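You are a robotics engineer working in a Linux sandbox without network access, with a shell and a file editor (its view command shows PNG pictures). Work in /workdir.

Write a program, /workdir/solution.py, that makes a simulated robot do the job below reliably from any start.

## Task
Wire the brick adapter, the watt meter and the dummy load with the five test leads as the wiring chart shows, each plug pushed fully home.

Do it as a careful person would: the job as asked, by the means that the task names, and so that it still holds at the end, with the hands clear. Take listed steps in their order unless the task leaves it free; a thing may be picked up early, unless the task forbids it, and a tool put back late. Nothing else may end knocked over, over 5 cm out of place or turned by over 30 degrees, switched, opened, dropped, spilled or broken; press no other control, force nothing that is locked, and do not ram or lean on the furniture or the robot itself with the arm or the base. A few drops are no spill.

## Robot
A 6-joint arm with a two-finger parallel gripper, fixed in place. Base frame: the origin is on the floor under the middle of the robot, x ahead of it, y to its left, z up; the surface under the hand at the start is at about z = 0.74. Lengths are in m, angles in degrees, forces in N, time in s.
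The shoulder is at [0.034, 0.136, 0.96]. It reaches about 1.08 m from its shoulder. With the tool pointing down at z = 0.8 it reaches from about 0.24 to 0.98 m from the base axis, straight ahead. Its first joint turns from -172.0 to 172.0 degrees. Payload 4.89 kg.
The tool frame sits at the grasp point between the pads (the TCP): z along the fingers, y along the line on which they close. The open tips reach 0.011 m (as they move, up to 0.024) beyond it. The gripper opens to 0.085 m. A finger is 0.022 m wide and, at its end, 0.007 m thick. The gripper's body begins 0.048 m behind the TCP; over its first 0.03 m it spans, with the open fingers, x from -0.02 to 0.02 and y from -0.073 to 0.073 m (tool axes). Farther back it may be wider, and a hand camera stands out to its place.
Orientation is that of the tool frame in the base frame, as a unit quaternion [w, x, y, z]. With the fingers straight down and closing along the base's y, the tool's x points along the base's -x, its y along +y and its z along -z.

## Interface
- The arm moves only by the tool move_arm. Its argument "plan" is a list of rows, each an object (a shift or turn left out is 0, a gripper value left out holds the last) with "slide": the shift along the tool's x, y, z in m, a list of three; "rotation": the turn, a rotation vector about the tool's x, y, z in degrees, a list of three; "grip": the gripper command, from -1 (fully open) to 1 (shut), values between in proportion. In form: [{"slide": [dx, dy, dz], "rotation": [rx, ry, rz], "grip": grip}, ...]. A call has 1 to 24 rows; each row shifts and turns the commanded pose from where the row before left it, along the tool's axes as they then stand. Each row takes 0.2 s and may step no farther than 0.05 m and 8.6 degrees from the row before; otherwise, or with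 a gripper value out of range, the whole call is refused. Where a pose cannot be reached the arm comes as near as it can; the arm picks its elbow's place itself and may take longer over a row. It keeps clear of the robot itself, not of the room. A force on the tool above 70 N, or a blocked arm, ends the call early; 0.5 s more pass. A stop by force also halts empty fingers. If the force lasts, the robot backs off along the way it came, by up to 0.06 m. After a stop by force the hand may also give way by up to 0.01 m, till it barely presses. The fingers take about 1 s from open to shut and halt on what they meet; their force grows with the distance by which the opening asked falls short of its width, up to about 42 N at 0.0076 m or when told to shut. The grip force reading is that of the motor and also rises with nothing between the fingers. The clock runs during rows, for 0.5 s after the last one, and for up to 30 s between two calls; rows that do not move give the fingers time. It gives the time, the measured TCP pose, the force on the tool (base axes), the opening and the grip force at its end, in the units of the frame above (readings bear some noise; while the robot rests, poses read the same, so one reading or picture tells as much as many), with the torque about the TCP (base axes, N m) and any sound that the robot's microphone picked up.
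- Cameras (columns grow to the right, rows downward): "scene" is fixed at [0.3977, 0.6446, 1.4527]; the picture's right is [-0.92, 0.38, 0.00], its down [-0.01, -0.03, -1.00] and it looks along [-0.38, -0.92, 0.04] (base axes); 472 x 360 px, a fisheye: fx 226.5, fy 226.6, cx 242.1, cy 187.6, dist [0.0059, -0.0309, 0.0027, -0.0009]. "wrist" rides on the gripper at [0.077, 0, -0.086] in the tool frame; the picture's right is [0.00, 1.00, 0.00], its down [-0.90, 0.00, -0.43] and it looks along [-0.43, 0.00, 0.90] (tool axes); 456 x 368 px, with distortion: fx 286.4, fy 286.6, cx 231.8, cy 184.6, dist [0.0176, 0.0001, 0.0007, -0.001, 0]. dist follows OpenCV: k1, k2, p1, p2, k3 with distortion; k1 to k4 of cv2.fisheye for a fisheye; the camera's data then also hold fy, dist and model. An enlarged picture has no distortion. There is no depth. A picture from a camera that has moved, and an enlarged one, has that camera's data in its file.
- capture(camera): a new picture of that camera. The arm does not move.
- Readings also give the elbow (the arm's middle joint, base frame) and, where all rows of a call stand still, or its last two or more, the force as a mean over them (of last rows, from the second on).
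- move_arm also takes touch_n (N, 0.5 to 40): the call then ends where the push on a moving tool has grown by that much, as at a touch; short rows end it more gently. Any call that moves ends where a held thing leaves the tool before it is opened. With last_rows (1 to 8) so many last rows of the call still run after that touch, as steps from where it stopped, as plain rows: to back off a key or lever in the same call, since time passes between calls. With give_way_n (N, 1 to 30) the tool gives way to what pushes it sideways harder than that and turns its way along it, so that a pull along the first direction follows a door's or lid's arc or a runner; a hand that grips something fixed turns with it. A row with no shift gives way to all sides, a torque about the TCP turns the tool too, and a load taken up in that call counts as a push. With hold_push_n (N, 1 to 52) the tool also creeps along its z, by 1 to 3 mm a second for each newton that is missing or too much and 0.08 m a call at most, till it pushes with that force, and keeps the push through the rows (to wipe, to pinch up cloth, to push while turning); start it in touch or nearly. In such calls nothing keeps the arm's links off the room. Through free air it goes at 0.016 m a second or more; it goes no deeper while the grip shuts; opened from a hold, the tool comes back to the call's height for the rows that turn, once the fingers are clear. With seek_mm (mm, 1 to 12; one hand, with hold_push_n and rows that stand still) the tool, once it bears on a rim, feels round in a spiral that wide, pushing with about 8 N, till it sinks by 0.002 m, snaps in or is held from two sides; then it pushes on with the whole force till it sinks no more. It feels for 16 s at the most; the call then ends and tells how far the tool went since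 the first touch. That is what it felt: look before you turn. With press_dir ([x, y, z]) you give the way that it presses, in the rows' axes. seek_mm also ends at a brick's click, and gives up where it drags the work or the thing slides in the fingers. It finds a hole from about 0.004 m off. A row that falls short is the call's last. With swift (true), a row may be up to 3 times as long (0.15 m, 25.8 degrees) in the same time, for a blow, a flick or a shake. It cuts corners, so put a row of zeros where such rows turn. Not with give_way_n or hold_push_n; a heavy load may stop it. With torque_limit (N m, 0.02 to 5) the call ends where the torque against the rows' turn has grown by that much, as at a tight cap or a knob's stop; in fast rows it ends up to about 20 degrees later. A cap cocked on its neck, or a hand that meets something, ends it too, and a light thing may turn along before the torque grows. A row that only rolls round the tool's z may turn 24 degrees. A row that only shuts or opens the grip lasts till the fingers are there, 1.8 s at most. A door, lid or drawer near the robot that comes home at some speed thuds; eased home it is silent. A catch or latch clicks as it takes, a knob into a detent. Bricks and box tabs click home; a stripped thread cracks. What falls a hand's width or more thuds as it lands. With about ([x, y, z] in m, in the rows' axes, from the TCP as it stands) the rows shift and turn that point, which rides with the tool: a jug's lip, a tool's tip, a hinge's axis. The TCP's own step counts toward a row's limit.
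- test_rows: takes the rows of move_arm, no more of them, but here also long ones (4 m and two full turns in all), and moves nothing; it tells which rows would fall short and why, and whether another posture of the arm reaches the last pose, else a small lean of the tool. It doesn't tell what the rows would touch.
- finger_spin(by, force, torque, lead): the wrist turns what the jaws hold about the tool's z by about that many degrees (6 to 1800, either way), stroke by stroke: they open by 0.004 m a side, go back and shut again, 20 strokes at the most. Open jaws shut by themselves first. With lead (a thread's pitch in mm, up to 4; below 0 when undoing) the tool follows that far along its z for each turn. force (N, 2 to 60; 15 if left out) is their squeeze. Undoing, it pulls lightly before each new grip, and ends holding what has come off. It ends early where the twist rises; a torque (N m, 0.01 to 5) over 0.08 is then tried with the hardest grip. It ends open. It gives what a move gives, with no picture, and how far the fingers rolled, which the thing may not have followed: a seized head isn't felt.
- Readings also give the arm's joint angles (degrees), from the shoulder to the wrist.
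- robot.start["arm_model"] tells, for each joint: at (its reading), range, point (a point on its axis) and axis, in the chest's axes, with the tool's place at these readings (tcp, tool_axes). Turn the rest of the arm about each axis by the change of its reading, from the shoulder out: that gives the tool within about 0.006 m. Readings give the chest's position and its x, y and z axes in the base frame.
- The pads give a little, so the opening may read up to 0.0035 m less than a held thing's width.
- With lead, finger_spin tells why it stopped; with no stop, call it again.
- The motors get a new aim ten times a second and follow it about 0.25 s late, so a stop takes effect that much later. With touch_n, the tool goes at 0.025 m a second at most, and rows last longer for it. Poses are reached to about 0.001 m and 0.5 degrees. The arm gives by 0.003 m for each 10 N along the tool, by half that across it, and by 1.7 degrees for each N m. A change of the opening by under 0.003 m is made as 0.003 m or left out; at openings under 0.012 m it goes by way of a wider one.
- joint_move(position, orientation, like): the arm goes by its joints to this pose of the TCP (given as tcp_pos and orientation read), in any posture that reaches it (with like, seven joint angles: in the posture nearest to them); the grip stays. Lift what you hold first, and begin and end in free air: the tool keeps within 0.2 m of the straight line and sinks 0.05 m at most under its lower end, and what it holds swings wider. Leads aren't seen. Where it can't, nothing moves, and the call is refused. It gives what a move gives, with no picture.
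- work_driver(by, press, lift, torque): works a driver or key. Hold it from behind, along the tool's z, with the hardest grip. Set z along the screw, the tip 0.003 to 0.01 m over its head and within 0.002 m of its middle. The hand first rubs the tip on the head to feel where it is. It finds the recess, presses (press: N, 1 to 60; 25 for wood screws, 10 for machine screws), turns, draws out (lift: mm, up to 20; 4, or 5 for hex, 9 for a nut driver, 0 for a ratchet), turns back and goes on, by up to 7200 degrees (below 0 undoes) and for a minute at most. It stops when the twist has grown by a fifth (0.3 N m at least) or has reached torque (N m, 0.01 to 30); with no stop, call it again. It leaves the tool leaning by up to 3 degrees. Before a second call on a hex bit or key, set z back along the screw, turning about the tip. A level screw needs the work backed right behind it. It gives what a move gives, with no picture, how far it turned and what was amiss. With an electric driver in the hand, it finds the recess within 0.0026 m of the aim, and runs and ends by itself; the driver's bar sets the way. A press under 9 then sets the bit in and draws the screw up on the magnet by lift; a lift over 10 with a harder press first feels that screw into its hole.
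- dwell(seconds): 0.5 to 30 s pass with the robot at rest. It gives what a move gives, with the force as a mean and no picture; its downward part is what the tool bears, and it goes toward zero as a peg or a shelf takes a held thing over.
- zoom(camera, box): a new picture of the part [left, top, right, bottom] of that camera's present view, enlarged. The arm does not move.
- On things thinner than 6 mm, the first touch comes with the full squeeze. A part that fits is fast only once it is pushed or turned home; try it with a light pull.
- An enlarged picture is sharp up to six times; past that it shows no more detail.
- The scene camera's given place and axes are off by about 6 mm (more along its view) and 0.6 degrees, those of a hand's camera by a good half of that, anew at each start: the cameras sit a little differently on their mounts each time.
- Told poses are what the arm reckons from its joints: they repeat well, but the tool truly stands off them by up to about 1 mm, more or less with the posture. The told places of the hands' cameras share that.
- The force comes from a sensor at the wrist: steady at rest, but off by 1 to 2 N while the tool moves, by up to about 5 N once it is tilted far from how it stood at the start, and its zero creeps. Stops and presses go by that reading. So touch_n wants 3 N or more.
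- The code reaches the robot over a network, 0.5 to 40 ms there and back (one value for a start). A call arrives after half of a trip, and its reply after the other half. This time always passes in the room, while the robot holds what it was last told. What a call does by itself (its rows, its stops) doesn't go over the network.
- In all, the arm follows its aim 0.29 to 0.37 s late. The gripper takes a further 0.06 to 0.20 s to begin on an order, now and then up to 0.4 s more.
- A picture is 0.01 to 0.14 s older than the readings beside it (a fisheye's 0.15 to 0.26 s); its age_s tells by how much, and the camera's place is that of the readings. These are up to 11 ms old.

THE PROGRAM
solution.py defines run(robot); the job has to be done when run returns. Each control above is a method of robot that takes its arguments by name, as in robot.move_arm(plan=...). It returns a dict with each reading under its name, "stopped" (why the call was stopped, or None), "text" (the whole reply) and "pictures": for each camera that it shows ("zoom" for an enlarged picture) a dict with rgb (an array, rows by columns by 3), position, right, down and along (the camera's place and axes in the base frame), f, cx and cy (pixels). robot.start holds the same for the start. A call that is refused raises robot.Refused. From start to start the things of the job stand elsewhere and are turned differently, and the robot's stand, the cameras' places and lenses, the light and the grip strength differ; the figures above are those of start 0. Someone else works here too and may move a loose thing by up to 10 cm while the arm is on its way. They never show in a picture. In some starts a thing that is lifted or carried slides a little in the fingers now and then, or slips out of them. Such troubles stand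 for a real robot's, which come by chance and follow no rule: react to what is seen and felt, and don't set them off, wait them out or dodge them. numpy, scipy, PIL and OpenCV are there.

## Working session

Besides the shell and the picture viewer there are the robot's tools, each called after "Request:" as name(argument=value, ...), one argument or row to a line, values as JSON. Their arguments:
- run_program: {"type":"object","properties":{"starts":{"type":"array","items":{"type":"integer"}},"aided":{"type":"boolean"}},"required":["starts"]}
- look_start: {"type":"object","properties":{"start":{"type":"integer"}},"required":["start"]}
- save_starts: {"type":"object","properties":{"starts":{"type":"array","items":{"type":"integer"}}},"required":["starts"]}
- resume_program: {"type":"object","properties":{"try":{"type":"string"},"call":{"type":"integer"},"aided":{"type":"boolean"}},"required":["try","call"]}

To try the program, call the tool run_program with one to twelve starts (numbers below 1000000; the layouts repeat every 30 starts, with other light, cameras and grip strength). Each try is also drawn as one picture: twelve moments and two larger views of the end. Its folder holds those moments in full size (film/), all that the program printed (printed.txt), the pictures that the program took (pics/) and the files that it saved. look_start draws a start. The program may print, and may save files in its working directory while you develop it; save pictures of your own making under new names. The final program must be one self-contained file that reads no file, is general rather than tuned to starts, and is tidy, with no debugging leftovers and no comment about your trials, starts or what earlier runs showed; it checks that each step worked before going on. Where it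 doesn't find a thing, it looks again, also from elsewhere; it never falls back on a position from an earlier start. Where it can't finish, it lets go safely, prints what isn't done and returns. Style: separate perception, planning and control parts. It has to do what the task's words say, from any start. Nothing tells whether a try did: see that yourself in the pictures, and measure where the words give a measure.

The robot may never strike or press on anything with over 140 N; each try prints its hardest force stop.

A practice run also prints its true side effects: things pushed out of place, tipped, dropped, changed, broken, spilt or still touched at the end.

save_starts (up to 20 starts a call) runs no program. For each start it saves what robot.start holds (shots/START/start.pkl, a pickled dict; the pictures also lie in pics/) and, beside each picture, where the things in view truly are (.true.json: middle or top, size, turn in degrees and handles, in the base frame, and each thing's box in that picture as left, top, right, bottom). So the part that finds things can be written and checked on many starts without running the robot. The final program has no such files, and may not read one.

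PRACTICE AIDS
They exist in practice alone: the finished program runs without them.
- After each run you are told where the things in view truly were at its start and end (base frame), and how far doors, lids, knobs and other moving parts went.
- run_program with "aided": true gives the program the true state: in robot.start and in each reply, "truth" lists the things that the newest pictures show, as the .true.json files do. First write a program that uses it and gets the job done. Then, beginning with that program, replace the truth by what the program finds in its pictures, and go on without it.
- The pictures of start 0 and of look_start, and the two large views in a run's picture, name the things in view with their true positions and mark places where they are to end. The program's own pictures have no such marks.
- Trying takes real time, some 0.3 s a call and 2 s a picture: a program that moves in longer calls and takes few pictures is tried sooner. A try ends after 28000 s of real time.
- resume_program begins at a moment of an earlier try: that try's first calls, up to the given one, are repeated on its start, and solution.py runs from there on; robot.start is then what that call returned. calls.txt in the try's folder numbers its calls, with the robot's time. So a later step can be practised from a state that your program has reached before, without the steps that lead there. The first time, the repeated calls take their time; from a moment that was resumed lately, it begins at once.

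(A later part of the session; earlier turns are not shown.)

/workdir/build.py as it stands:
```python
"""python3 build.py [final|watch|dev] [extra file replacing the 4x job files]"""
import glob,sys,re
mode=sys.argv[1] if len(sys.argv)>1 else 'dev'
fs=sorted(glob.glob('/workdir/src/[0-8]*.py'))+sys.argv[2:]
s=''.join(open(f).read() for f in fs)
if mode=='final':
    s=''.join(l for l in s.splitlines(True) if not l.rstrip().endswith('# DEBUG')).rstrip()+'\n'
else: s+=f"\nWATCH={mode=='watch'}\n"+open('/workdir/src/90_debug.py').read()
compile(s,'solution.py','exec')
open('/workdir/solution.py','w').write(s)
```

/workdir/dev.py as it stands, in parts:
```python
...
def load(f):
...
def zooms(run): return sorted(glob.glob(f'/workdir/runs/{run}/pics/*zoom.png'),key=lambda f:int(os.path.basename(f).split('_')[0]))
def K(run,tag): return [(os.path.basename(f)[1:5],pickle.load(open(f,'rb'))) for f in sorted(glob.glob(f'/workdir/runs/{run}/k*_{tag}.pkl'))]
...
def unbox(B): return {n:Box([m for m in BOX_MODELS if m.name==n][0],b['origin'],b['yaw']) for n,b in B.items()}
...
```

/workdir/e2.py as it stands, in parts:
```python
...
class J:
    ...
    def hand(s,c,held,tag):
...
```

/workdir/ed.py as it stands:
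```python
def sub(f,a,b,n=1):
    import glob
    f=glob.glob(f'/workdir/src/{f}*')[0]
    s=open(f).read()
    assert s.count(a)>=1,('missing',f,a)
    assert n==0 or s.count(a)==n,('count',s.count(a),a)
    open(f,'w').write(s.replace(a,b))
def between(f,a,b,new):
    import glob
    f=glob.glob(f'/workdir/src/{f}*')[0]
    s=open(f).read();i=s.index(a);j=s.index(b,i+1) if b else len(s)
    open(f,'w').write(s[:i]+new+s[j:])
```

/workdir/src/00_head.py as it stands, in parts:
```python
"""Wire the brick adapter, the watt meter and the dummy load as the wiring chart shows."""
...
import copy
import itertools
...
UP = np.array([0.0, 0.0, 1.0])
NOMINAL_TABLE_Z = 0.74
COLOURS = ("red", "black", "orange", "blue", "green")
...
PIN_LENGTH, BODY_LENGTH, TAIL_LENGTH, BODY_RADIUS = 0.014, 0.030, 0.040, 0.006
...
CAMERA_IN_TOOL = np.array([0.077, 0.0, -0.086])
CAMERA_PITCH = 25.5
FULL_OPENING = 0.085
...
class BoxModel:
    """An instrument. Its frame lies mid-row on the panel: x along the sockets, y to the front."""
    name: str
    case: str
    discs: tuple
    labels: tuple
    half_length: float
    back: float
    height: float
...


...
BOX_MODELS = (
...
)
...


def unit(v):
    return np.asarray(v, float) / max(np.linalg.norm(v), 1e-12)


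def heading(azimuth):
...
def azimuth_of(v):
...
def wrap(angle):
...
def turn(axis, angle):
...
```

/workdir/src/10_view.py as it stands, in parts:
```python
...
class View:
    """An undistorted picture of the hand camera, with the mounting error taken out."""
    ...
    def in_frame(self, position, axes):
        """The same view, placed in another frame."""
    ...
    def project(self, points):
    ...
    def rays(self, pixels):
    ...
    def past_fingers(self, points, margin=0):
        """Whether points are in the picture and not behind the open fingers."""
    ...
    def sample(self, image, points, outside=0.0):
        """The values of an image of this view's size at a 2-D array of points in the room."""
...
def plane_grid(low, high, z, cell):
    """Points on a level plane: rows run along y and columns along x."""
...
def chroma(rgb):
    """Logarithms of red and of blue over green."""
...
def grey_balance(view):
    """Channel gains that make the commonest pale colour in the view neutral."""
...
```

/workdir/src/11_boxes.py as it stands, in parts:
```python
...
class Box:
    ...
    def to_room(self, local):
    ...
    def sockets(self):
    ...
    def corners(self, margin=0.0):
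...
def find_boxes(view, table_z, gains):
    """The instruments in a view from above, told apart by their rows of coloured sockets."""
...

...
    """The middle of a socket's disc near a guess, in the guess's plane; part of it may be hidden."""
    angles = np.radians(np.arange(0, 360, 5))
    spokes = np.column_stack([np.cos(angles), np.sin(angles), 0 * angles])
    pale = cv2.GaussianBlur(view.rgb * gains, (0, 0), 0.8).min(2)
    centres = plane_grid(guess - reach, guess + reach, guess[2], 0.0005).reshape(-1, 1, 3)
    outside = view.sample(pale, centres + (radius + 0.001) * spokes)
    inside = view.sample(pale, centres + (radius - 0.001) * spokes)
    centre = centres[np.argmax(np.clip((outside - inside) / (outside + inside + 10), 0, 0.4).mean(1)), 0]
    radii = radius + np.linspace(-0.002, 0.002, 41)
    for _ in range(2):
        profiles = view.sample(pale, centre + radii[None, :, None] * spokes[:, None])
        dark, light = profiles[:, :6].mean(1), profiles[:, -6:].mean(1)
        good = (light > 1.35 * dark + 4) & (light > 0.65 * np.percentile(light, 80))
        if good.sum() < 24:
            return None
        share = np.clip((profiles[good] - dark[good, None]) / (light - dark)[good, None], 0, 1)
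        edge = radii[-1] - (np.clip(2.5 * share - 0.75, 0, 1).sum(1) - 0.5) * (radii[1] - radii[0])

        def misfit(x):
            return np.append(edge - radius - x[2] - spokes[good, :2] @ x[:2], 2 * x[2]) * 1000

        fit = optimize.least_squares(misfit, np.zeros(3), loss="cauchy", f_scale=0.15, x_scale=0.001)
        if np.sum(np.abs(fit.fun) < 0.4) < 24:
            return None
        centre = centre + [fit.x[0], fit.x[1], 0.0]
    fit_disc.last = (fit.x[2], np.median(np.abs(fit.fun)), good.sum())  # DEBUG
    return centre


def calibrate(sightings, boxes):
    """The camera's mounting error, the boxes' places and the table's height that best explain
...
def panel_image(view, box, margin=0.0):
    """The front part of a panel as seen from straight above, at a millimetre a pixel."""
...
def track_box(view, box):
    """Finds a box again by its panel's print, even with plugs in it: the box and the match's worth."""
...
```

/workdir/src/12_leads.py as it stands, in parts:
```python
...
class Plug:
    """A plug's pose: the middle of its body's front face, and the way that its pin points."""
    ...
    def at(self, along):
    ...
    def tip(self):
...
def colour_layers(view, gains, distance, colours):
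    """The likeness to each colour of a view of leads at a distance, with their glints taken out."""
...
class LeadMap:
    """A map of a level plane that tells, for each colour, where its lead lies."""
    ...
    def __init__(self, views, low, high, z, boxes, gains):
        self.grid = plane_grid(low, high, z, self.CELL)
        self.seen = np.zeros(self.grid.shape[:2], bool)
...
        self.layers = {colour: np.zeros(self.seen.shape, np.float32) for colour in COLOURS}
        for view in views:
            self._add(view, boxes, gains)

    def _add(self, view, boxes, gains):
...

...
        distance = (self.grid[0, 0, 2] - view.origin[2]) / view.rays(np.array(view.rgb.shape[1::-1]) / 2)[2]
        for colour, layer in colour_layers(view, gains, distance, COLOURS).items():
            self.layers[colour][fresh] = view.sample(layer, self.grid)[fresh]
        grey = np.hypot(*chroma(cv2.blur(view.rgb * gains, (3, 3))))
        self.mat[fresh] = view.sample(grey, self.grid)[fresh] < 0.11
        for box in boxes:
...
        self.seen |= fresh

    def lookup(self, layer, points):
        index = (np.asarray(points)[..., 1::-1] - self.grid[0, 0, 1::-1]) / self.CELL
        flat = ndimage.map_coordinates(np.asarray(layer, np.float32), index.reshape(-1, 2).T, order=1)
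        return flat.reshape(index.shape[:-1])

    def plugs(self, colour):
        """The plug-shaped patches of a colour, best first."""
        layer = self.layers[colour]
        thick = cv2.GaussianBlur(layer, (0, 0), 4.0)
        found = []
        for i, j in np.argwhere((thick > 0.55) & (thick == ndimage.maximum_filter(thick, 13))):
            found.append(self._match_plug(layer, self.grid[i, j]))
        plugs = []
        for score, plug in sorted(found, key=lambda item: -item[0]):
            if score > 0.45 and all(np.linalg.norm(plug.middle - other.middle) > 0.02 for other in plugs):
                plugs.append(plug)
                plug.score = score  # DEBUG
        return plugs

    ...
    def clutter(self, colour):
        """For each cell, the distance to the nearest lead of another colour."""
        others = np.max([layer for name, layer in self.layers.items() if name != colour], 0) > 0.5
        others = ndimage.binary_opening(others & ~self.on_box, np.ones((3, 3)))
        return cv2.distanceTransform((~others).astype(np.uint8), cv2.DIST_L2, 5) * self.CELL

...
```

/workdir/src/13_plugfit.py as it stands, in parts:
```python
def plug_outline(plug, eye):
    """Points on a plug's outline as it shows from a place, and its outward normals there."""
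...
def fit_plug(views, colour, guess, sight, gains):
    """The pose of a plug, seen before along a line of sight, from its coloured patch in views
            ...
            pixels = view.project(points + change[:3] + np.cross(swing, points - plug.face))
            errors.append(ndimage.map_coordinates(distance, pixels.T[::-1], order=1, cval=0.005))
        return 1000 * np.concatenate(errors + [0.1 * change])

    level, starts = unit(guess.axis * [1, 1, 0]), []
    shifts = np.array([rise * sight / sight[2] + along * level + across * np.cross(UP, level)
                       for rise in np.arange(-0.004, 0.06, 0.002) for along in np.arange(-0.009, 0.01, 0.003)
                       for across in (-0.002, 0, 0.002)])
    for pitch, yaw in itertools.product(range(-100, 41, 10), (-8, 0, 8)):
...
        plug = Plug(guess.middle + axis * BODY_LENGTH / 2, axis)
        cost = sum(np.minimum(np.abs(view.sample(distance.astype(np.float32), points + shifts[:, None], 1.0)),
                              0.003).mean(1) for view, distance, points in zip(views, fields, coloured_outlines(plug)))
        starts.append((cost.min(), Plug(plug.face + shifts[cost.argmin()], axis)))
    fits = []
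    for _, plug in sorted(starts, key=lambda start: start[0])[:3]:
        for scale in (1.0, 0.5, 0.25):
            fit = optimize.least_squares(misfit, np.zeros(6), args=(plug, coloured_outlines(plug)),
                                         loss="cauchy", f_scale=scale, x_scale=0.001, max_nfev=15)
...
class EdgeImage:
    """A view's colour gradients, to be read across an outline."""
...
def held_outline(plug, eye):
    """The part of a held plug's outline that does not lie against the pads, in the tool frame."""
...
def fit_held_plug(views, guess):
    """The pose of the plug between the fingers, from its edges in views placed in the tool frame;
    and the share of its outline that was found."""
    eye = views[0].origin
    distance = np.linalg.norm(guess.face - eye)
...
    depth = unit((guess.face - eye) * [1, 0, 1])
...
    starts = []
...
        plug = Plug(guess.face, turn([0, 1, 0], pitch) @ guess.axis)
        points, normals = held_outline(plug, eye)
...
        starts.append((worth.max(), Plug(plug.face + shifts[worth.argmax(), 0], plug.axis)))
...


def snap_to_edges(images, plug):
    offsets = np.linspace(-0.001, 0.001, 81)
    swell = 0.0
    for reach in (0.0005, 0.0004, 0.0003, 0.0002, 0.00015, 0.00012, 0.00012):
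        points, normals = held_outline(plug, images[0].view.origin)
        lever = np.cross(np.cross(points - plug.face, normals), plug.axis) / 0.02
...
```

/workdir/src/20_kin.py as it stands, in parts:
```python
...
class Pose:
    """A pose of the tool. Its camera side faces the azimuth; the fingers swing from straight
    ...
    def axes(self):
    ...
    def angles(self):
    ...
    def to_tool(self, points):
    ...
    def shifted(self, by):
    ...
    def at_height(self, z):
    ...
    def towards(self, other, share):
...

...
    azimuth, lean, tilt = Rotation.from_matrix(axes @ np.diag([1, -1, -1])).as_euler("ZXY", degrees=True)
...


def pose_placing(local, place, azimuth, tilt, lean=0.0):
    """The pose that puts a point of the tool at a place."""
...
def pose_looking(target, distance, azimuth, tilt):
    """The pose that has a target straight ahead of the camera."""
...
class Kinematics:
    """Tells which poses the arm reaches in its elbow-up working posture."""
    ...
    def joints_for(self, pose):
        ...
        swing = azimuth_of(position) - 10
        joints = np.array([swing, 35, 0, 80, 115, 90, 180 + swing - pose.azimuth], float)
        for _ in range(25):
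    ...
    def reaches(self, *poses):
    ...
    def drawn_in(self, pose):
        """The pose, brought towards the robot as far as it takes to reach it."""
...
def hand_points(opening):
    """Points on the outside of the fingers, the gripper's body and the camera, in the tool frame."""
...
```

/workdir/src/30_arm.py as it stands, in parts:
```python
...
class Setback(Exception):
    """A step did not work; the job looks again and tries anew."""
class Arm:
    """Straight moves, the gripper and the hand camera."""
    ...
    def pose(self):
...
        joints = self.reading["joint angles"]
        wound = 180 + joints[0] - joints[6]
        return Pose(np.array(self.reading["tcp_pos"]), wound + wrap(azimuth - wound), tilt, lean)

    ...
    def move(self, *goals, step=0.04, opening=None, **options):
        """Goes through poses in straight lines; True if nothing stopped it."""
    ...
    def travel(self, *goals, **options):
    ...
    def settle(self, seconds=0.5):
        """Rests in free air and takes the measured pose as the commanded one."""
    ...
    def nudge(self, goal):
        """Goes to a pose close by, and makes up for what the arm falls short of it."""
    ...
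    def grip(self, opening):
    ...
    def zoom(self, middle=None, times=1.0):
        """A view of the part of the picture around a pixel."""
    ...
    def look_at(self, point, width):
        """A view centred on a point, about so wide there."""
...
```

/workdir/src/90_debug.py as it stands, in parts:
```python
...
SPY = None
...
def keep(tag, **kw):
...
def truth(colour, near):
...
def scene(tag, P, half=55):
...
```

```bash
cd /workdir; cat > src/14_chart.py <<'EOF'
def seat_gap(view, socket, colour, gains):
    """How far the body of a plug standing in a socket is above the panel; None if none stands there."""
    distance = np.linalg.norm(socket - view.origin)
    plug = Plug(socket, -UP)
    layer = colour_layers(view, gains, distance, [colour])[colour]
    if view.sample(layer, plug.at(np.linspace(-0.028, -0.016, 13))[None]).mean() < 0.4:
        return None
    points, normals = plug_outline(plug, view.origin)
    height = points[:, 2] - socket[2]
    wanted = (height > -1e-4) & (np.abs(normals[:, 2]) > 0.4)
    gaps = np.arange(-0.0015, PIN_LENGTH, 0.0001)
    strength = EdgeImage(view, distance, 0.00025).strength(points[wanted], normals[wanted], gaps[:, None, None] * UP)
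    return float(gaps[np.tanh(strength / 12).mean(1).argmax()])


# ---- the wiring chart ----------------------------------------------------------------

def read_chart(views, gains):
    """The wiring, as {colour: [(box name, socket number), ...]}, from views of the chart taken
    from one place in front of it; None if it cannot be read.

    Just short of the terminals all ten wire ends run side by side. Their colours, grouped by
    instrument, tell which lead goes into which socket."""
    first, distance = views[0], 0.5
    grid = first.origin + plane_grid((-0.4, -0.32), (0.4, 0.12), distance, 0.001) @ first.axes.T
    labels, pale = np.zeros(grid.shape[:2], int), np.zeros(grid.shape[:2])
    for view in views:
        fresh = view.past_fingers(grid, 2) & (pale == 0)
        layers = [view.sample(layer, grid) for layer in colour_layers(view, gains, distance, COLOURS).values()]
        labels[fresh] = np.argmax([np.full(pale.shape, 0.45)] + layers, 0)[fresh]
        pale[fresh] = view.sample(cv2.blur(view.rgb * gains, (3, 3)).min(2), grid)[fresh] + 1
    upright = [ndimage.binary_opening(labels == k + 1, np.ones((13, 2))) for k in range(len(COLOURS))]
    votes = collections.Counter()
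    for row, brightness in enumerate(np.pad(pale, ((0, 0), (0, 8)))):
        wires = []
        for colour, mask in zip(COLOURS, upright):
            for left, right in np.flatnonzero(np.diff(mask[row], prepend=False, append=False)).reshape(-1, 2):
                paper = sorted([brightness[left - 6], brightness[right + 5]])
                if right - left < 12 and paper[0] > max(0.85 * paper[1], 1.4 * brightness[left:right].min()):
                    wires.append(((left + right) / 2, colour))
        wiring = wiring_from(sorted(wires))
        if wiring:
            votes[wiring] += 1
    read_chart.votes = list(votes.values())  # DEBUG
    if not votes or max(votes.values()) < 6:
        return None
    return dict(votes.most_common(1)[0][0])


def wiring_from(wires):
    """The wiring that a row of (place, colour) wire ends stands for, if it is a whole one."""
    if sorted(colour for _, colour in wires) != sorted(2 * COLOURS):
        return None
    gaps = np.diff([place for place, _ in wires])
    groups = np.split(np.array([colour for _, colour in wires]), np.flatnonzero(gaps > 1.6 * np.median(gaps)) + 1)
    by_count = {len(model.discs): model.name for model in BOX_MODELS}
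    if sorted(map(len, groups)) != sorted(by_count):
        return None
    return tuple((colour, tuple((by_count[len(group)], int(k)) for group in groups
                                for k in np.flatnonzero(group == colour))) for colour in COLOURS)


EOF
python3 - <<'EOF'
from ed import *
sub('00','import copy','import collections\nimport copy')
sub('13','''        axis = turn(UP, yaw) @ turn(np.cross(level, UP), pitch) @ level
''','''        axis = turn(UP, yaw) @ turn(unit(np.cross(level, sight)), pitch) @ level
''')
sub('13','range(-70, 31, 10), (-20, -10, 0, 10, 20)','range(-100, 41, 10), (-8, 0, 8)')
between('13','    shifts = np.array([[a * np.cross([0, 1, 0]','def snap_to','''    slides = np.arange(-0.012, 0.0121, 0.0003)[:, None, None] * np.cross([0, 1, 0], depth)
    starts = []
    for pitch in range(-32, 33, 4):
        plug = Plug(guess.face, turn([0, 1, 0], pitch) @ guess.axis)
        points, normals = held_outline(plug, eye)
        weight = 0.4 + np.abs(normals @ plug.axis)
        shifts = np.vstack([slides + back * depth + [0, side, 0] for back in np.arange(-0.009, 0.01, 0.0015)
                            for side in (-0.0008, -0.0004, 0, 0.0004, 0.0008)])
        worth = np.tanh(coarse.strength(points, normals, shifts) / 12) @ weight / weight.sum()
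        starts.append((worth.max(), Plug(plug.face + shifts[worth.argmax(), 0], plug.axis)))
    fits = [snap_to_edges(fine, plug) for _, plug in sorted(starts, key=lambda start: -start[0])[:6]]
    return max(fits + [snap_to_edges(fine, guess)], key=lambda fit: fit[1])


''')
sub('13','''    coarse, fine = ([EdgeImage(view, distance, blur) for view in views] for blur in (0.00025, 0.0001))
''','''    coarse, fine = EdgeImage(views[0], distance, 0.0002), [EdgeImage(view, distance, 0.0001) for view in views]
''')
between('12','    def _add(self','    def lookup','''    def _add(self, view, boxes, gains):
        def covered(solid):
            mask = np.zeros(view.rgb.shape[:2], np.float32)
            cv2.fillConvexPoly(mask, cv2.convexHull(np.clip(view.project(solid), -9e3, 9e3).astype(np.int32)), 1.0)
            return view.sample(mask, self.grid) > 0.5

        fresh = view.past_fingers(self.grid, 2) & ~self.seen
        distance = (self.grid[0, 0, 2] - view.origin[2]) / view.rays(np.array(view.rgb.shape[1::-1]) / 2)[2]
        for colour, layer in colour_layers(view, gains, distance, COLOURS).items():
            self.layers[colour][fresh] = view.sample(layer, self.grid)[fresh]
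        grey = np.hypot(*chroma(cv2.blur(view.rgb * gains, (3, 3))))
        self.mat[fresh] = view.sample(grey, self.grid)[fresh] < 0.11
        for box in boxes:
            case = fresh & covered(box.corners(0.002))
            self.on_box |= case
            self.layers[box.model.case][case & ~covered(box.corners(-0.005)[1::2])] = 0.3
        self.seen |= fresh

''')
sub('12','''        self.mat = np.zeros_like(self.seen)
''','''        self.mat, self.on_box = np.zeros_like(self.seen), np.zeros_like(self.seen)
''')
sub('12','ndimage.binary_opening(others, np','ndimage.binary_opening(others & ~self.on_box, np')
sub('12','if score > 0.55 and','if score > 0.45 and')
between('00','    name: str','def unit','''    name: str
    case: str
    discs: tuple
    labels: tuple
    half_length: float
    back: float
    height: float
    front: float = 0.032
    pitch: float = 0.035


# The case is named by the lead colour that it could be taken for.
BOX_MODELS = (
    BoxModel("watt meter", "orange", ("green", "black", "red", "black", "red"),
             ("SENSE", "OUT -", "OUT +", "IN -", "IN +"), 0.0925, 0.078, 0.048),
    BoxModel("dummy load", "blue", ("red", "black", "green"), ("LOAD +", "LOAD -", "SENSE"), 0.0625, 0.100, 0.050),
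    BoxModel("brick adapter", "black", ("black", "red"), ("GND", "12 V"), 0.055, 0.078, 0.050),
)
DISC_RADIUS = 0.009


''')
sub('11','def fit_disc(view, guess, radius, gains, reach=0.004):','def fit_disc(view, guess, gains, reach=0.004, radius=DISC_RADIUS):')
sub('20','''def pose_placing(''','''def angles_of(axes):
    """The azimuth, tilt and lean of a tool frame."""
    azimuth, lean, tilt = Rotation.from_matrix(axes @ np.diag([1, -1, -1])).as_euler("ZXY", degrees=True)
    return azimuth, -tilt, lean


def pose_placing(''')
between('30','        axes = Rotation.from_quat','        joints =','''        azimuth, tilt, lean = angles_of(Rotation.from_quat(self.reading["orientation"], scalar_first=True).as_matrix())
''')
sub('30','wrap(azimuth - wound), -tilt, lean','wrap(azimuth - wound), tilt, lean')
EOF
cat > src/21_plan.py <<'EOF'
PICK_OPENING = 0.022
GRIP_ALONG = -0.0215
PAD_CORNER = np.array([-0.011, 0.0, 0.024])
HANG_TILT, HANG_OFFSET, HANG_LENGTH = 20.0, 0.075, 0.29


@dataclass
class Bench:
    """What the robot knows of the work place."""
    boxes: dict
    table_z: float
    wiring: dict = None
    seated: dict = field(default_factory=dict)
    leads: LeadMap = None

    @property
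    def middle(self):
        return np.mean([box.origin for box in self.boxes.values()], 0)

    @property
    def front(self):
        """The azimuth of the way from the row of instruments to the free part of the mat."""
        places = np.array([box.origin[:2] for box in self.boxes.values()])
        across = np.linalg.svd(places - places.mean(0))[2][1]
        facing = sum(heading(box.yaw + 90)[:2] for box in self.boxes.values())
        return azimuth_of(across * np.sign(across @ facing)) % 360

    def place(self, socket):
        return self.boxes[socket[0]].sockets()[socket[1]]

    def label(self, socket):
        return f"{self.boxes[socket[0]].model.labels[socket[1]]} of the {socket[0]}"

    def open_sockets(self, colour):
        return [socket for socket in self.wiring[colour] if socket not in self.seated]

    def anchor(self, colour):
        """Where a lead is plugged in already, if anywhere."""
        return next((self.place(socket) for socket in self.wiring[colour] if socket in self.seated), None)

    def floor_under(self, point):
        tops = [box.origin[2] for box in self.boxes.values()
                if box.distance([*point[:2], self.table_z]) < 0 and point[2] > box.origin[2]]
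        return max(tops + [self.table_z])

    def clearance(self, points, apart_from=None):
        """The least distance of points from the instruments, the seated plugs and the leaning chart."""
        gaps = [box.distance(points).min() for box in self.boxes.values()]
        for socket in self.seated:
            if socket != apart_from:
                offset = points - self.place(socket)
                offset[:, 2] -= np.clip(offset[:, 2], 0, TAIL_LENGTH - 0.004)
                gaps.append(np.linalg.norm(offset, axis=1).min() - BODY_RADIUS)
        behind, height = (self.middle - points) @ heading(self.front), points[:, 2] - self.table_z
        return min(gaps + [np.maximum(0.095 + 0.3 * height - behind, height - 0.28).min()])


@dataclass
class Grasp:
    pose: Pose
    opening: float
    on_floor: bool
    cost: float


def grasp_at(bench, plug, slant, roll, spare=0.0):
    """The hand's pose on a plug with its fingers at a slant to the plug's axis, as deep as the
    floor allows; and how far the pads then reach past the axis."""
    over = turn(plug.axis, roll) @ unit(UP - plug.axis * plug.axis[2] + 1e-6 * heading(bench.front))
    sine, cosine = np.sin(np.radians(slant)), np.cos(np.radians(slant))
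    x, z = sine * plug.axis + cosine * over, cosine * plug.axis - sine * over
    square = slant > 80
    pose = pose_placing(PAD_CORNER * [not square, 1, 1], plug.at(-0.015 if square else GRIP_ALONG) - 0.007 * over,
                        *angles_of(np.column_stack([x, np.cross(z, x), z])))
    lowest = pose.to_room(hand_points(PICK_OPENING))[:, 2].min()
    rise = max(0.0, bench.floor_under(plug.middle) + spare - lowest) / max(over[2], 0.05)
    return pose.shifted(rise * over), 0.007 - rise


def windings(pose, kinematics):
    """The ways of the wrist to a pose that the arm can take, and come down to from above."""
    poses = [Pose(pose.position, pose.azimuth % 360 + extra, pose.tilt, pose.lean) for extra in (0, 360)]
    return [p for p in poses if p.azimuth < 400 and kinematics.reaches(p, p.shifted(0.06 * UP))]


def hand_is_clear(bench, pose, floor):
    points = pose.to_room(hand_points(PICK_OPENING))
    points[:, 2] = np.maximum(points[:, 2], floor + 0.004)
    return bench.clearance(points) > 0.003


def finger_room(bench, clutter, pose, floor):
    """How far the low parts of the open fingers, and what they sweep in shutting, keep from other leads."""
    reach = PICK_OPENING / 2 + 0.007
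    points = pose.to_room(list(itertools.product(np.linspace(-0.011, 0.011, 9), np.linspace(-reach, reach, 15),
                                                 0.024 - np.arange(0, 0.016, 0.003))))
    points = points[points[:, 2] < floor + 0.007]
    return bench.leads.lookup(clutter, points).min() if len(points) else 0.05


def plan_grasp(bench, kinematics, clutter, plug):
    """A grasp that leaves the pin free and lets the wrist stand the plug upright; None if there is none."""
    floor, steep = bench.floor_under(plug.middle), plug.axis[2] < -0.3
    rolls = (0, 8, -8, 20, -20, 40, -40, 70, -70) if steep else (0, 7, -7)
    options = itertools.product((40, 46, 52), rolls, (0, 6, -6, 11, -11))
    for cost, slant, roll, skew in sorted((s - 40 + abs(r) + 2 * abs(k), s, r, k) for s, r, k in options):
        axis = turn(UP, skew) @ plug.axis
        pose, depth = grasp_at(bench, Plug(plug.at(GRIP_ALONG) - GRIP_ALONG * axis, axis), slant, roll)
        if depth < 0.0035 or abs(pose.lean) > 35 or not hand_is_clear(bench, pose, floor):
            continue
        room = finger_room(bench, clutter, pose, floor)
        if room > 0.001:
            for wound in windings(pose, kinematics):
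                return Grasp(wound, PICK_OPENING, depth < 0.007, cost + 2000 * max(0.0, 0.005 - room))
    return None


def plan_pinch(bench, kinematics, clutter, plug):
    """Any hold that is good enough to draw a plug away from what crowds it."""
    floor = bench.floor_under(plug.middle)
    for roll, slant, flip in itertools.product((0, 10, -10, 18, -18, 26, -26), (90, 65, 45, 115), (False, True)):
        pose, depth = grasp_at(bench, plug, slant, roll)
        if flip:
            pose = Pose(pose.position, pose.azimuth + 180, -pose.tilt, -pose.lean)
        if depth > -0.001 and hand_is_clear(bench, pose, floor):
            for wound in windings(pose, kinematics):
                crowded = finger_room(bench, clutter, pose, floor) < 0.001
                return Grasp(wound, PICK_OPENING, depth < 0.007, abs(roll) + 15 * crowded)
    return None


def lying_plug(bench, middle, azimuth):
    axis = heading(azimuth)
    return Plug(np.array([*middle[:2], bench.table_z + BODY_RADIUS]) + axis * BODY_LENGTH / 2, axis)


def spot_worth(bench, clutter, mat_depth, plug, wanted):
    """How much room the hand has round a plug lying at a spot, up to the room wanted."""
    pose, _ = grasp_at(bench, plug, 40, 0)
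    room = np.array([bench.clearance(pose.to_room(hand_points(PICK_OPENING))),
                     bench.leads.lookup(mat_depth, plug.tip),
                     bench.leads.lookup(clutter, plug.at(GRIP_ALONG)) - 0.02])
    return np.minimum(room, wanted) @ [2, 2, 1] / 5


def plan_shift(bench, kinematics, clutter, colour, plug, grasp):
    """Where to set down a plug that is held in a pinch, so that it can be taken properly."""
    mat_depth, anchor = bench.leads.mat_depth(), bench.anchor(colour)
    if anchor is None:
        root, radii = plug.middle - 0.2 * unit(plug.axis * [1, 1, 0]), (0.21, 0.24, 0.28)
        azimuths = azimuth_of(plug.axis) + np.arange(-60, 61, 5)
    else:
        root, radii, azimuths = anchor, (0.22, 0.25), bench.front + np.arange(-70, 71, 5)
    spots = [lying_plug(bench, root + radius * heading(azimuth), azimuth) for radius in radii for azimuth in azimuths]
    spots = [spot for spot in spots if np.linalg.norm(spot.middle - plug.middle) > 0.02]
    spots.sort(key=lambda spot: 0.02 * np.linalg.norm(spot.middle - plug.middle)
               - spot_worth(bench, clutter, mat_depth, spot, 0.025))
    for spot in spots:
        level = unit(plug.axis * [1, 1, 0])
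        swing = turn(UP, azimuth_of(spot.axis) - azimuth_of(level)) @ turn(
            np.cross(level, UP), -np.degrees(np.arcsin(plug.axis[2])))
        azimuth, tilt, lean = angles_of(swing @ grasp.pose.axes)
        azimuth = grasp.pose.azimuth + wrap(azimuth - grasp.pose.azimuth)
        pose = pose_placing(grasp.pose.to_tool(plug.middle), spot.middle, azimuth, tilt, lean)
        if (kinematics.reaches(pose, pose.shifted(0.06 * UP)) and hand_is_clear(bench, pose, bench.table_z)
                and windings(grasp_at(bench, spot, 40, 0)[0], kinematics)):
            return pose
    return None


def upright_pose(held, place, azimuth):
    """The pose in which a held plug stands upright with its front face at a place."""
    return pose_placing(held.face, place, azimuth, -np.degrees(np.arctan2(held.axis[0], held.axis[2])))


def insertion_azimuths(bench, kinematics, held, socket):
    """The sides from which the hand can work at a socket, each with the room that it has there."""
    found = {}
    for azimuth in bench.boxes[socket[0]].yaw + 90 + np.arange(-60, 81, 10):
        pose = upright_pose(held, bench.place(socket), azimuth)
        points = pose.to_room(hand_points(PICK_OPENING))
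        points[:, 2] = np.maximum(points[:, 2], bench.place(socket)[2] + 0.01)
        room = bench.clearance(points, socket)
        if room > 0.001 and kinematics.reaches(pose, pose.shifted(0.07 * UP + 0.03 * heading(azimuth))):
            found[azimuth] = min(room, 0.006)
    return found


def plan_insertion(bench, kinematics, held, socket):
    """The side from which to work at a socket: the roomiest, and nearest the front."""
    sides = insertion_azimuths(bench, kinematics, held, socket)
    return max(sides, key=lambda azimuth: 5000 * sides[azimuth] - abs(azimuth - bench.front), default=None)


def plan_first_end(bench, kinematics, clutter, held, colour):
    """The socket for a lead's first plug, the side to work from, and the pose from which the
    hanging lead is let down so that its other plug comes to lie in the open."""
    mat_depth, options = bench.leads.mat_depth(), []
    for socket in bench.wiring[colour]:
        sides = insertion_azimuths(bench, kinematics, held, socket)
        other = next(bench.place(s) for s in bench.wiring[colour] if s != socket) - bench.place(socket)
        for way in bench.front + np.arange(-60, 61, 5):
            spot = lying_plug(bench, bench.place(socket) + 0.21 * heading(way), way)
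            worth = 1000 * spot_worth(bench, clutter, mat_depth, spot, 0.035) + 3 * unit(other) @ heading(way)
            options += [(worth + 1000 * room - 0.15 * abs(abs(azimuth - way) - 85), socket, azimuth, spot)
                        for azimuth, room in sides.items() if abs(azimuth - way) > 40]
    for _, socket, azimuth, spot in sorted(options, key=lambda option: -option[0]):
        over = spot.face + HANG_OFFSET * heading(azimuth) + (HANG_LENGTH + 0.03) * UP
        hang = pose_placing(held.face, over, azimuth, upright_pose(held, over, azimuth).tilt + HANG_TILT)
        if kinematics.reaches(hang) and windings(grasp_at(bench, spot, 40, 0)[0], kinematics):
            log("first end", socket, azimuth, spot.middle, azimuth_of(spot.axis), _)  # DEBUG
            return socket, azimuth, hang
    return None


def lead_order(bench):
    """The unfinished leads: a half-plugged one first, then short spans before those that arch over
    them, and far sockets before the near ones that the hand has to reach across."""
    def rank(colour):
        a, b = (bench.place(socket) for socket in bench.wiring[colour])
        return len(bench.open_sockets(colour)), np.linalg.norm(a - b) - 0.5 * np.linalg.norm((a + b)[:2] / 2)

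    return sorted((colour for colour in bench.wiring if bench.open_sockets(colour)), key=rank)


EOF
cat > src/40_job.py <<'EOF'
class Job:
    """The whole task: look round, then take and seat one plug after another, checking each step."""

    def __init__(self, robot):
        self.robot = robot
        self.arm = Arm(robot)
        self.kinematics = Kinematics(robot.start)
        self.bench = None
        self.gains = np.ones(3, np.float32)
        self.eye = None
        self.failures = collections.Counter()

    # ---- moving about ----

    def rise(self):
        """Takes the open hand up to where nothing stands in its way."""
        table_z = self.bench.table_z if self.bench else NOMINAL_TABLE_Z + 0.1
        pose = self.arm.aim
        if pose.position[2] < table_z + 0.22:
            self.arm.travel(*(self.kinematics.drawn_in(pose.at_height(z))
                              for z in np.linspace(pose.position[2], table_z + 0.27, 4)[1:]))

    def fly(self, goal, step=0.04, opening=None):
        """Goes to a pose through free air, by a way that stays within reach."""
        start = self.arm.aim
        way = [start.towards(goal, share) for share in np.linspace(0, 1, 7)[1:]]
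        way = [goal] if self.kinematics.reaches(*way) else [self.kinematics.drawn_in(pose) for pose in way]
        self.arm.travel(*way, step=step, opening=opening)

    def view_from(self, pose):
        self.fly(pose, opening=FULL_OPENING)
        self.arm.settle()

    # ---- looking ----

    def find_instruments(self):
        self.rise()
        targets = [(0.76, 0.05), (0.76, -0.1), (0.72, 0.22), (0.55, 0.05), (0.6, -0.25), (0.55, 0.35)]
        for target in targets:
            target = np.array([*target, NOMINAL_TABLE_Z + 0.05])
            for tilt in (22, 12):
                self.view_from(pose_looking(target, 0.46, 90, tilt))
                view = self.arm.zoom()
                self.gains = grey_balance(view)
                boxes = find_boxes(view, NOMINAL_TABLE_Z, self.gains)
                if len(boxes) == len(BOX_MODELS) and self.measure_instruments(Bench(boxes, NOMINAL_TABLE_Z)):
                    return
                if not boxes:
                    break
                target[1] = np.mean([box.origin[1] for box in boxes.values()]) - 0.02
        raise Setback("the three instruments were not found")

    def measure_instruments(self, bench):
        """Sights the sockets from several sides, which also shows how the camera sits on the hand."""
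        sightings, along = [], heading(bench.front - 90)
        for distance, azimuth, tilt, offset in ((0.46, 0, 14, 0.0), (0.32, 60, 0, 0.1), (0.32, 110, 35, -0.1),
                                                (0.33, 0, -15, -0.1)):
            self.view_from(pose_looking(bench.middle + offset * along, distance, bench.front + azimuth, tilt))
            for name, box in bench.boxes.items():
                view = self.arm.look_at(box.origin, 0.2)
                for number, place in enumerate(box.sockets()):
                    middle = fit_disc(view, place, self.gains, 0.012) if view.past_fingers(place, 25) else None
                    if middle is not None:
                        sightings.append((view, name, number, view.project(middle)))
        if len(sightings) < 24:
            return False
        mount, boxes, table_z, misfit = calibrate(sightings, bench.boxes)
        log("calibrated", mount * 1000, table_z, misfit * 1000, len(sightings))  # DEBUG
        if misfit > 0.0006:
            return False
        self.arm.mount, self.bench = mount, Bench(boxes, table_z)
        for name, box in boxes.items():
            view = next(view for view, seen, _, _ in sightings if seen == name)
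            box.panel = panel_image(View(view.picture, mount), box)
        return True

    def study_chart(self):
        bench = self.bench
        chart = bench.middle - 0.17 * heading(bench.front) + 0.1 * UP
        for offset, swing, tilt in ((0, 0, -40), (-0.1, 0, -45), (0.1, 0, -35), (0, 10, -45), (0, -10, -30)):
            self.view_from(pose_looking(chart + offset * heading(bench.front - 90), 0.48, bench.front + swing, tilt))
            views = self.arm.tiles()
            bench.wiring = read_chart(views, self.gains)
            log("chart", read_chart.votes, bench.wiring); keep("chart", V=views, g=self.gains)  # DEBUG
            if bench.wiring:
                return
        raise Setback("the wiring chart could not be read")

    def survey(self, attempt):
        """Maps the leads from above, from another place after each attempt that came to nothing."""
        bench = self.bench
        along, ahead, tilt = ((0, 0.02, 14), (0.1, 0.05, 0), (-0.12, 0.05, 0), (0, -0.08, 18), (0, 0.14, 20))[attempt % 5]
        target = bench.middle + along * heading(bench.front - 90) + ahead * heading(bench.front)
        self.rise()
        self.view_from(pose_looking(target, 0.46, bench.front, tilt))
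        view, tiles = self.arm.zoom(), self.arm.tiles()
        cv2.imwrite(f"o{SPY.n:04d}.jpg", view.picture["rgb"][:, :, ::-1]); scene("survey", target + [0, .06, 0], 75)  # DEBUG
        for name, box in bench.boxes.items():
            moved, score = track_box(view, box)
            if moved is not box or score < .6: log("box", name, score, moved.origin - box.origin, moved.yaw - box.yaw)  # DEBUG
            if score > 0.5:
                bench.boxes[name] = moved
        keep("survey", v=view, T=tiles, B=bench.boxes, mount=self.arm.mount, g=self.gains, z=bench.table_z, seated=bench.seated, wiring=bench.wiring)  # DEBUG
        area = bench.middle + np.array([a * heading(bench.front - 90) + b * heading(bench.front)
                                        for a in (-0.42, 0.42) for b in (-0.14, 0.34)])
        bench.leads = LeadMap(tiles, area.min(0), area.max(0), bench.table_z + 0.005, bench.boxes.values(), self.gains)
        self.eye = view.origin

    def loose_plugs(self, colour):
        """The plugs of a colour on the map, apart from any that stands in a socket."""
        def is_seated(plug):
            sight = unit(self.eye - plug.middle)
            return any(np.linalg.norm(np.cross(self.bench.place(socket) + 0.015 * UP - plug.middle, sight)) < 0.016
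                       for socket, seated in self.bench.seated.items() if seated == colour)

        plugs = [plug for plug in self.bench.leads.plugs(colour) if not is_seated(plug)]
        log(colour, [(p.middle[:2].round(3).tolist(), round(azimuth_of(p.axis)), round(p.score, 2)) for p in plugs])  # DEBUG
        return plugs

    def choose_plug(self):
        """The colour and the plug to take next."""
        options = []
        for rank, colour in enumerate(lead_order(self.bench)):
            clutter, wanted = self.bench.leads.clutter(colour), len(self.bench.open_sockets(colour))
            for number, plug in enumerate(self.loose_plugs(colour)):
                lying = lying_plug(self.bench, plug.middle, azimuth_of(plug.axis))
                grasp = plan_grasp(self.bench, self.kinematics, clutter, lying)
                pinch = None if grasp else plan_pinch(self.bench, self.kinematics, clutter, lying)
                cost = grasp.cost + 0.03 * abs(grasp.pose.azimuth - 150) if grasp else 60 + (pinch.cost if pinch else 60)
                cost += 15 * rank + 100 * wanted + 150 * (number >= wanted) + 45 * self.failures[self.spot(colour, plug)]
                options.append((cost, colour, plug))
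            if options and min(option[0] for option in options) < 215 + 15 * rank:
                break
        if not options:
            raise Setback("no loose plug is in sight")
        return min(options, key=lambda option: option[0])[1:]

    @staticmethod
    def spot(colour, plug):
        return (colour, *np.round(plug.middle[:2] / 0.03))

    def locate_plug(self, colour, plug):
        """A plug's pose in space, from a look at it from either side."""
        side, views = np.cross(UP, plug.axis), []
        side *= np.sign(side @ (self.eye - plug.middle))
        azimuth = np.clip(self.bench.front + wrap(azimuth_of(plug.axis) - self.bench.front), 40, 150)
        for offset in (0.09, -0.09):
            eye = plug.middle + offset * side + 0.38 * UP
            poses = [pose_placing(CAMERA_IN_TOOL, eye, azimuth, tilt) for tilt in range(-20, 46, 5)]
            poses = [self.kinematics.drawn_in(pose) for pose in poses]
            pitches = [np.degrees(np.arctan2(*(pose.to_tool(plug.middle) - CAMERA_IN_TOOL)[::2])) for pose in poses]
            self.view_from(poses[np.argmin(np.abs(np.array(pitches) + CAMERA_PITCH - 6))])
            views.append(self.arm.look_at(plug.middle + 0.02 * unit(self.eye - plug.middle), 0.12))
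        keep("stereo", V=views, c=colour, plug=plug, mount=self.arm.mount, g=self.gains, eye=self.eye)  # DEBUG
        plug, share = fit_plug(views, colour, plug, self.eye - plug.middle, self.gains)
        log("located", colour, plug.middle, round(azimuth_of(plug.axis)), round(np.degrees(np.arcsin(plug.axis[2])), 1), round(share, 2), truth(colour, plug.at(-.013)))  # DEBUG
        if share < 0.45:
            raise Setback(f"the {colour} plug is not where it was seen")
        rim = BODY_RADIUS * np.linalg.norm(plug.axis[:2])
        gap = min(plug.tip[2] - 0.001, *(plug.at([-0.001, -0.028])[:, 2] - rim)) - self.bench.floor_under(plug.middle)
        if gap < 0.002:
            sight = sum(unit(view.origin - plug.middle) for view in views)
            plug = Plug(plug.face - gap * sight / sight[2], plug.axis)
        return plug

    def measure_held(self, colour, guess):
        """Where the plug sits in the hand now."""
        self.check_hold(colour)
        pose = self.arm.pose
        views = [self.arm.look_at(pose.to_room(guess.at(along)), width).in_frame(pose.position, pose.axes)
                 for along, width in ((-0.014, 0.085), (0.003, 0.042), (-0.032, 0.04))]
        held, share = fit_held_plug(views, guess)
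        keep("hand", V=views, c=colour, held=guess, P=pose, mount=self.arm.mount, g=self.gains, truth=truth(colour, pose.to_room(guess.at(-.013))))  # DEBUG
        log("held", (held.tip * 1000).round(2), np.degrees([np.arctan2(held.axis[0], held.axis[2]), held.axis[1]]).round(1), round(share, 2), truth(colour, pose.to_room(held.at(-.013))))  # DEBUG
        return held if share > 0.4 else guess

    def sight_socket(self, socket):
        """Where a socket is, as the camera sees it from the hand's present pose; None if it is not there."""
        place = self.bench.place(socket)
        seen = fit_disc(self.arm.look_at(place, 0.05), place, self.gains, 0.007)
        log("socket", None if seen is None else ((seen - place) * 1000).round(2))  # DEBUG
        return seen

    # ---- taking a plug ----

    def check_hold(self, colour):
        if not 0.0085 < self.arm.opening < 0.0128:
            raise Setback(f"the fingers do not hold the {colour} plug by its body")

    def take(self, colour, plug, grasp, slack):
        """Closes the fingers on a plug and tells where it should then be in the hand."""
        arm, pose = self.arm, grasp.pose
        above = self.kinematics.drawn_in(pose.shifted(0.16 * UP))
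        self.fly(self.kinematics.drawn_in(above.at_height(self.bench.table_z + 0.25)), opening=grasp.opening)
        arm.travel(above, pose.shifted(0.06 * UP), pose.shifted(0.035 * UP), step=0.03)
        view = arm.look_at(plug.middle, 0.1)
        layer = colour_layers(view, self.gains, np.linalg.norm(plug.middle - view.origin), [colour])[colour]
        if view.sample(layer, plug.at(np.linspace(-0.027, -0.003, 13))[None]).mean() < 0.5:
            keep("moved", v=view, c=colour, plug=plug, mount=arm.mount, g=self.gains)  # DEBUG
            raise Setback(f"the {colour} plug has been moved")
        arm.nudge(pose.shifted(0.016 * UP))
        if not arm.move(pose.shifted(0.003 * UP), step=0.004, touch_n=5) or not arm.move(
                pose.shifted(-0.0015 * grasp.on_floor * UP), step=0.001, touch_n=3):
            arm.travel(arm.aim.shifted(0.0004 * UP))
        log("down", pose.angles.round(), ((arm.pose.position - pose.position) * 1000).round(1))  # DEBUG
        if arm.pose.position[2] > pose.position[2] + slack:
            raise Setback(f"the fingers met something beside the {colour} plug")
        arm.grip(0.0)
        log("gripped", arm.opening, arm.reading["finger_force"])  # DEBUG
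        pose = arm.pose
        return Plug(pose.to_tool(plug.face) * [1, 0, 1], unit(plug.axis @ pose.axes * [1, 0, 1]))

    def shift(self, colour, plug, clutter):
        """Lays a plug that cannot be taken properly where it can."""
        arm, bench = self.arm, self.bench
        pinch = plan_pinch(bench, self.kinematics, clutter, plug)
        goal = pinch and plan_shift(bench, self.kinematics, clutter, colour, plug, pinch)
        if not goal:
            raise Setback(f"the hand cannot get at the {colour} plug")
        log("SHIFT", pinch.pose, goal)  # DEBUG
        self.take(colour, plug, pinch, 0.007)
        if arm.opening < 0.002:
            raise Setback(f"the fingers missed the {colour} plug")
        z = max(arm.aim.position[2], goal.position[2]) + 0.035
        arm.travel(arm.aim.at_height(z), goal.at_height(z), goal.shifted(0.015 * UP), step=0.015)
        arm.move(goal.shifted(0.001 * UP), step=0.003, touch_n=4)
        arm.grip(pinch.opening)

    # ---- seating a plug ----

    def carry(self, colour, held, clutter):
        """Brings a plug upright over its socket; gives the socket and the side that the hand is on."""
        arm, bench = self.arm, self.bench
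        if bench.anchor(colour) is None:
            plan = plan_first_end(bench, self.kinematics, clutter, held, colour)
            if plan is None:
                raise Setback(f"no socket for the {colour} lead is within reach")
            socket, azimuth, hang = plan
            start = arm.aim
            drawn = start.shifted(-0.12 * heading(start.azimuth)).at_height(bench.table_z + 0.3)
            arm.travel(start.shifted(0.06 * UP), self.kinematics.drawn_in(drawn), step=0.025)
            self.fly(self.kinematics.drawn_in(hang.shifted(0.05 * UP)), step=0.025)
            arm.travel(hang, step=0.015)
            arm.settle(1.0)
            scene("hang", hang.position - .2 * UP, 75)  # DEBUG
            way = [hang.shifted(-0.06 * UP)]
        else:
            socket, = bench.open_sockets(colour)
            azimuth = plan_insertion(bench, self.kinematics, held, socket)
            if azimuth is None:
                raise Setback(f"{bench.label(socket)} is out of reach")
            inward = unit((bench.anchor(colour) - arm.aim.position) * [1, 1, 0])
            way = [arm.aim.shifted(0.04 * UP), self.kinematics.drawn_in(arm.aim.shifted(0.1 * UP + 0.02 * inward))]
        home = upright_pose(held, bench.place(socket), azimuth)
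        arm.travel(*way, step=0.02)
        self.fly(home.shifted(0.07 * UP + 0.03 * heading(azimuth)), step=0.02)
        arm.travel(home.shifted(0.055 * UP), step=0.015)
        arm.settle()
        scene("hover", home.position, 55)  # DEBUG
        return socket, azimuth

    def enter(self, colour, held, socket, azimuth):
        """Sets the pin into the mouth of the socket; gives the plug in the hand, the socket's place
        and the force reading of the free hand."""
        arm = self.arm
        held, place = self.measure_held(colour, held), self.sight_socket(socket)
        if place is None:
            raise Setback(f"{self.bench.label(socket)} is not where it was seen")
        arm.travel(upright_pose(held, place + (PIN_LENGTH + 0.012) * UP, azimuth), step=0.01)
        for ahead in (0.0, 0.0012, -0.0012, 0.0024, -0.0024):
            arm.settle()
            free = arm.force
            held, seen = self.measure_held(colour, held), self.sight_socket(socket)
            place = place if seen is None else seen
            mouth = upright_pose(held, place + PIN_LENGTH * UP + ahead * heading(azimuth), azimuth)
            arm.nudge(mouth.shifted(0.003 * UP))
            log("aimed", ((arm.pose.position - mouth.position) * 1000).round(1))  # DEBUG
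            arm.move(mouth.shifted(-0.0045 * UP), step=0.0006, touch_n=3)
            depth = mouth.position[2] - arm.pose.position[2]
            log("entered", ahead, ((arm.pose.position - mouth.position) * 1000).round(1), arm.force - free); keep("touch", v=arm.look_at(place, .03), S=place, P=arm.pose, held=held, mount=arm.mount, g=self.gains)  # DEBUG
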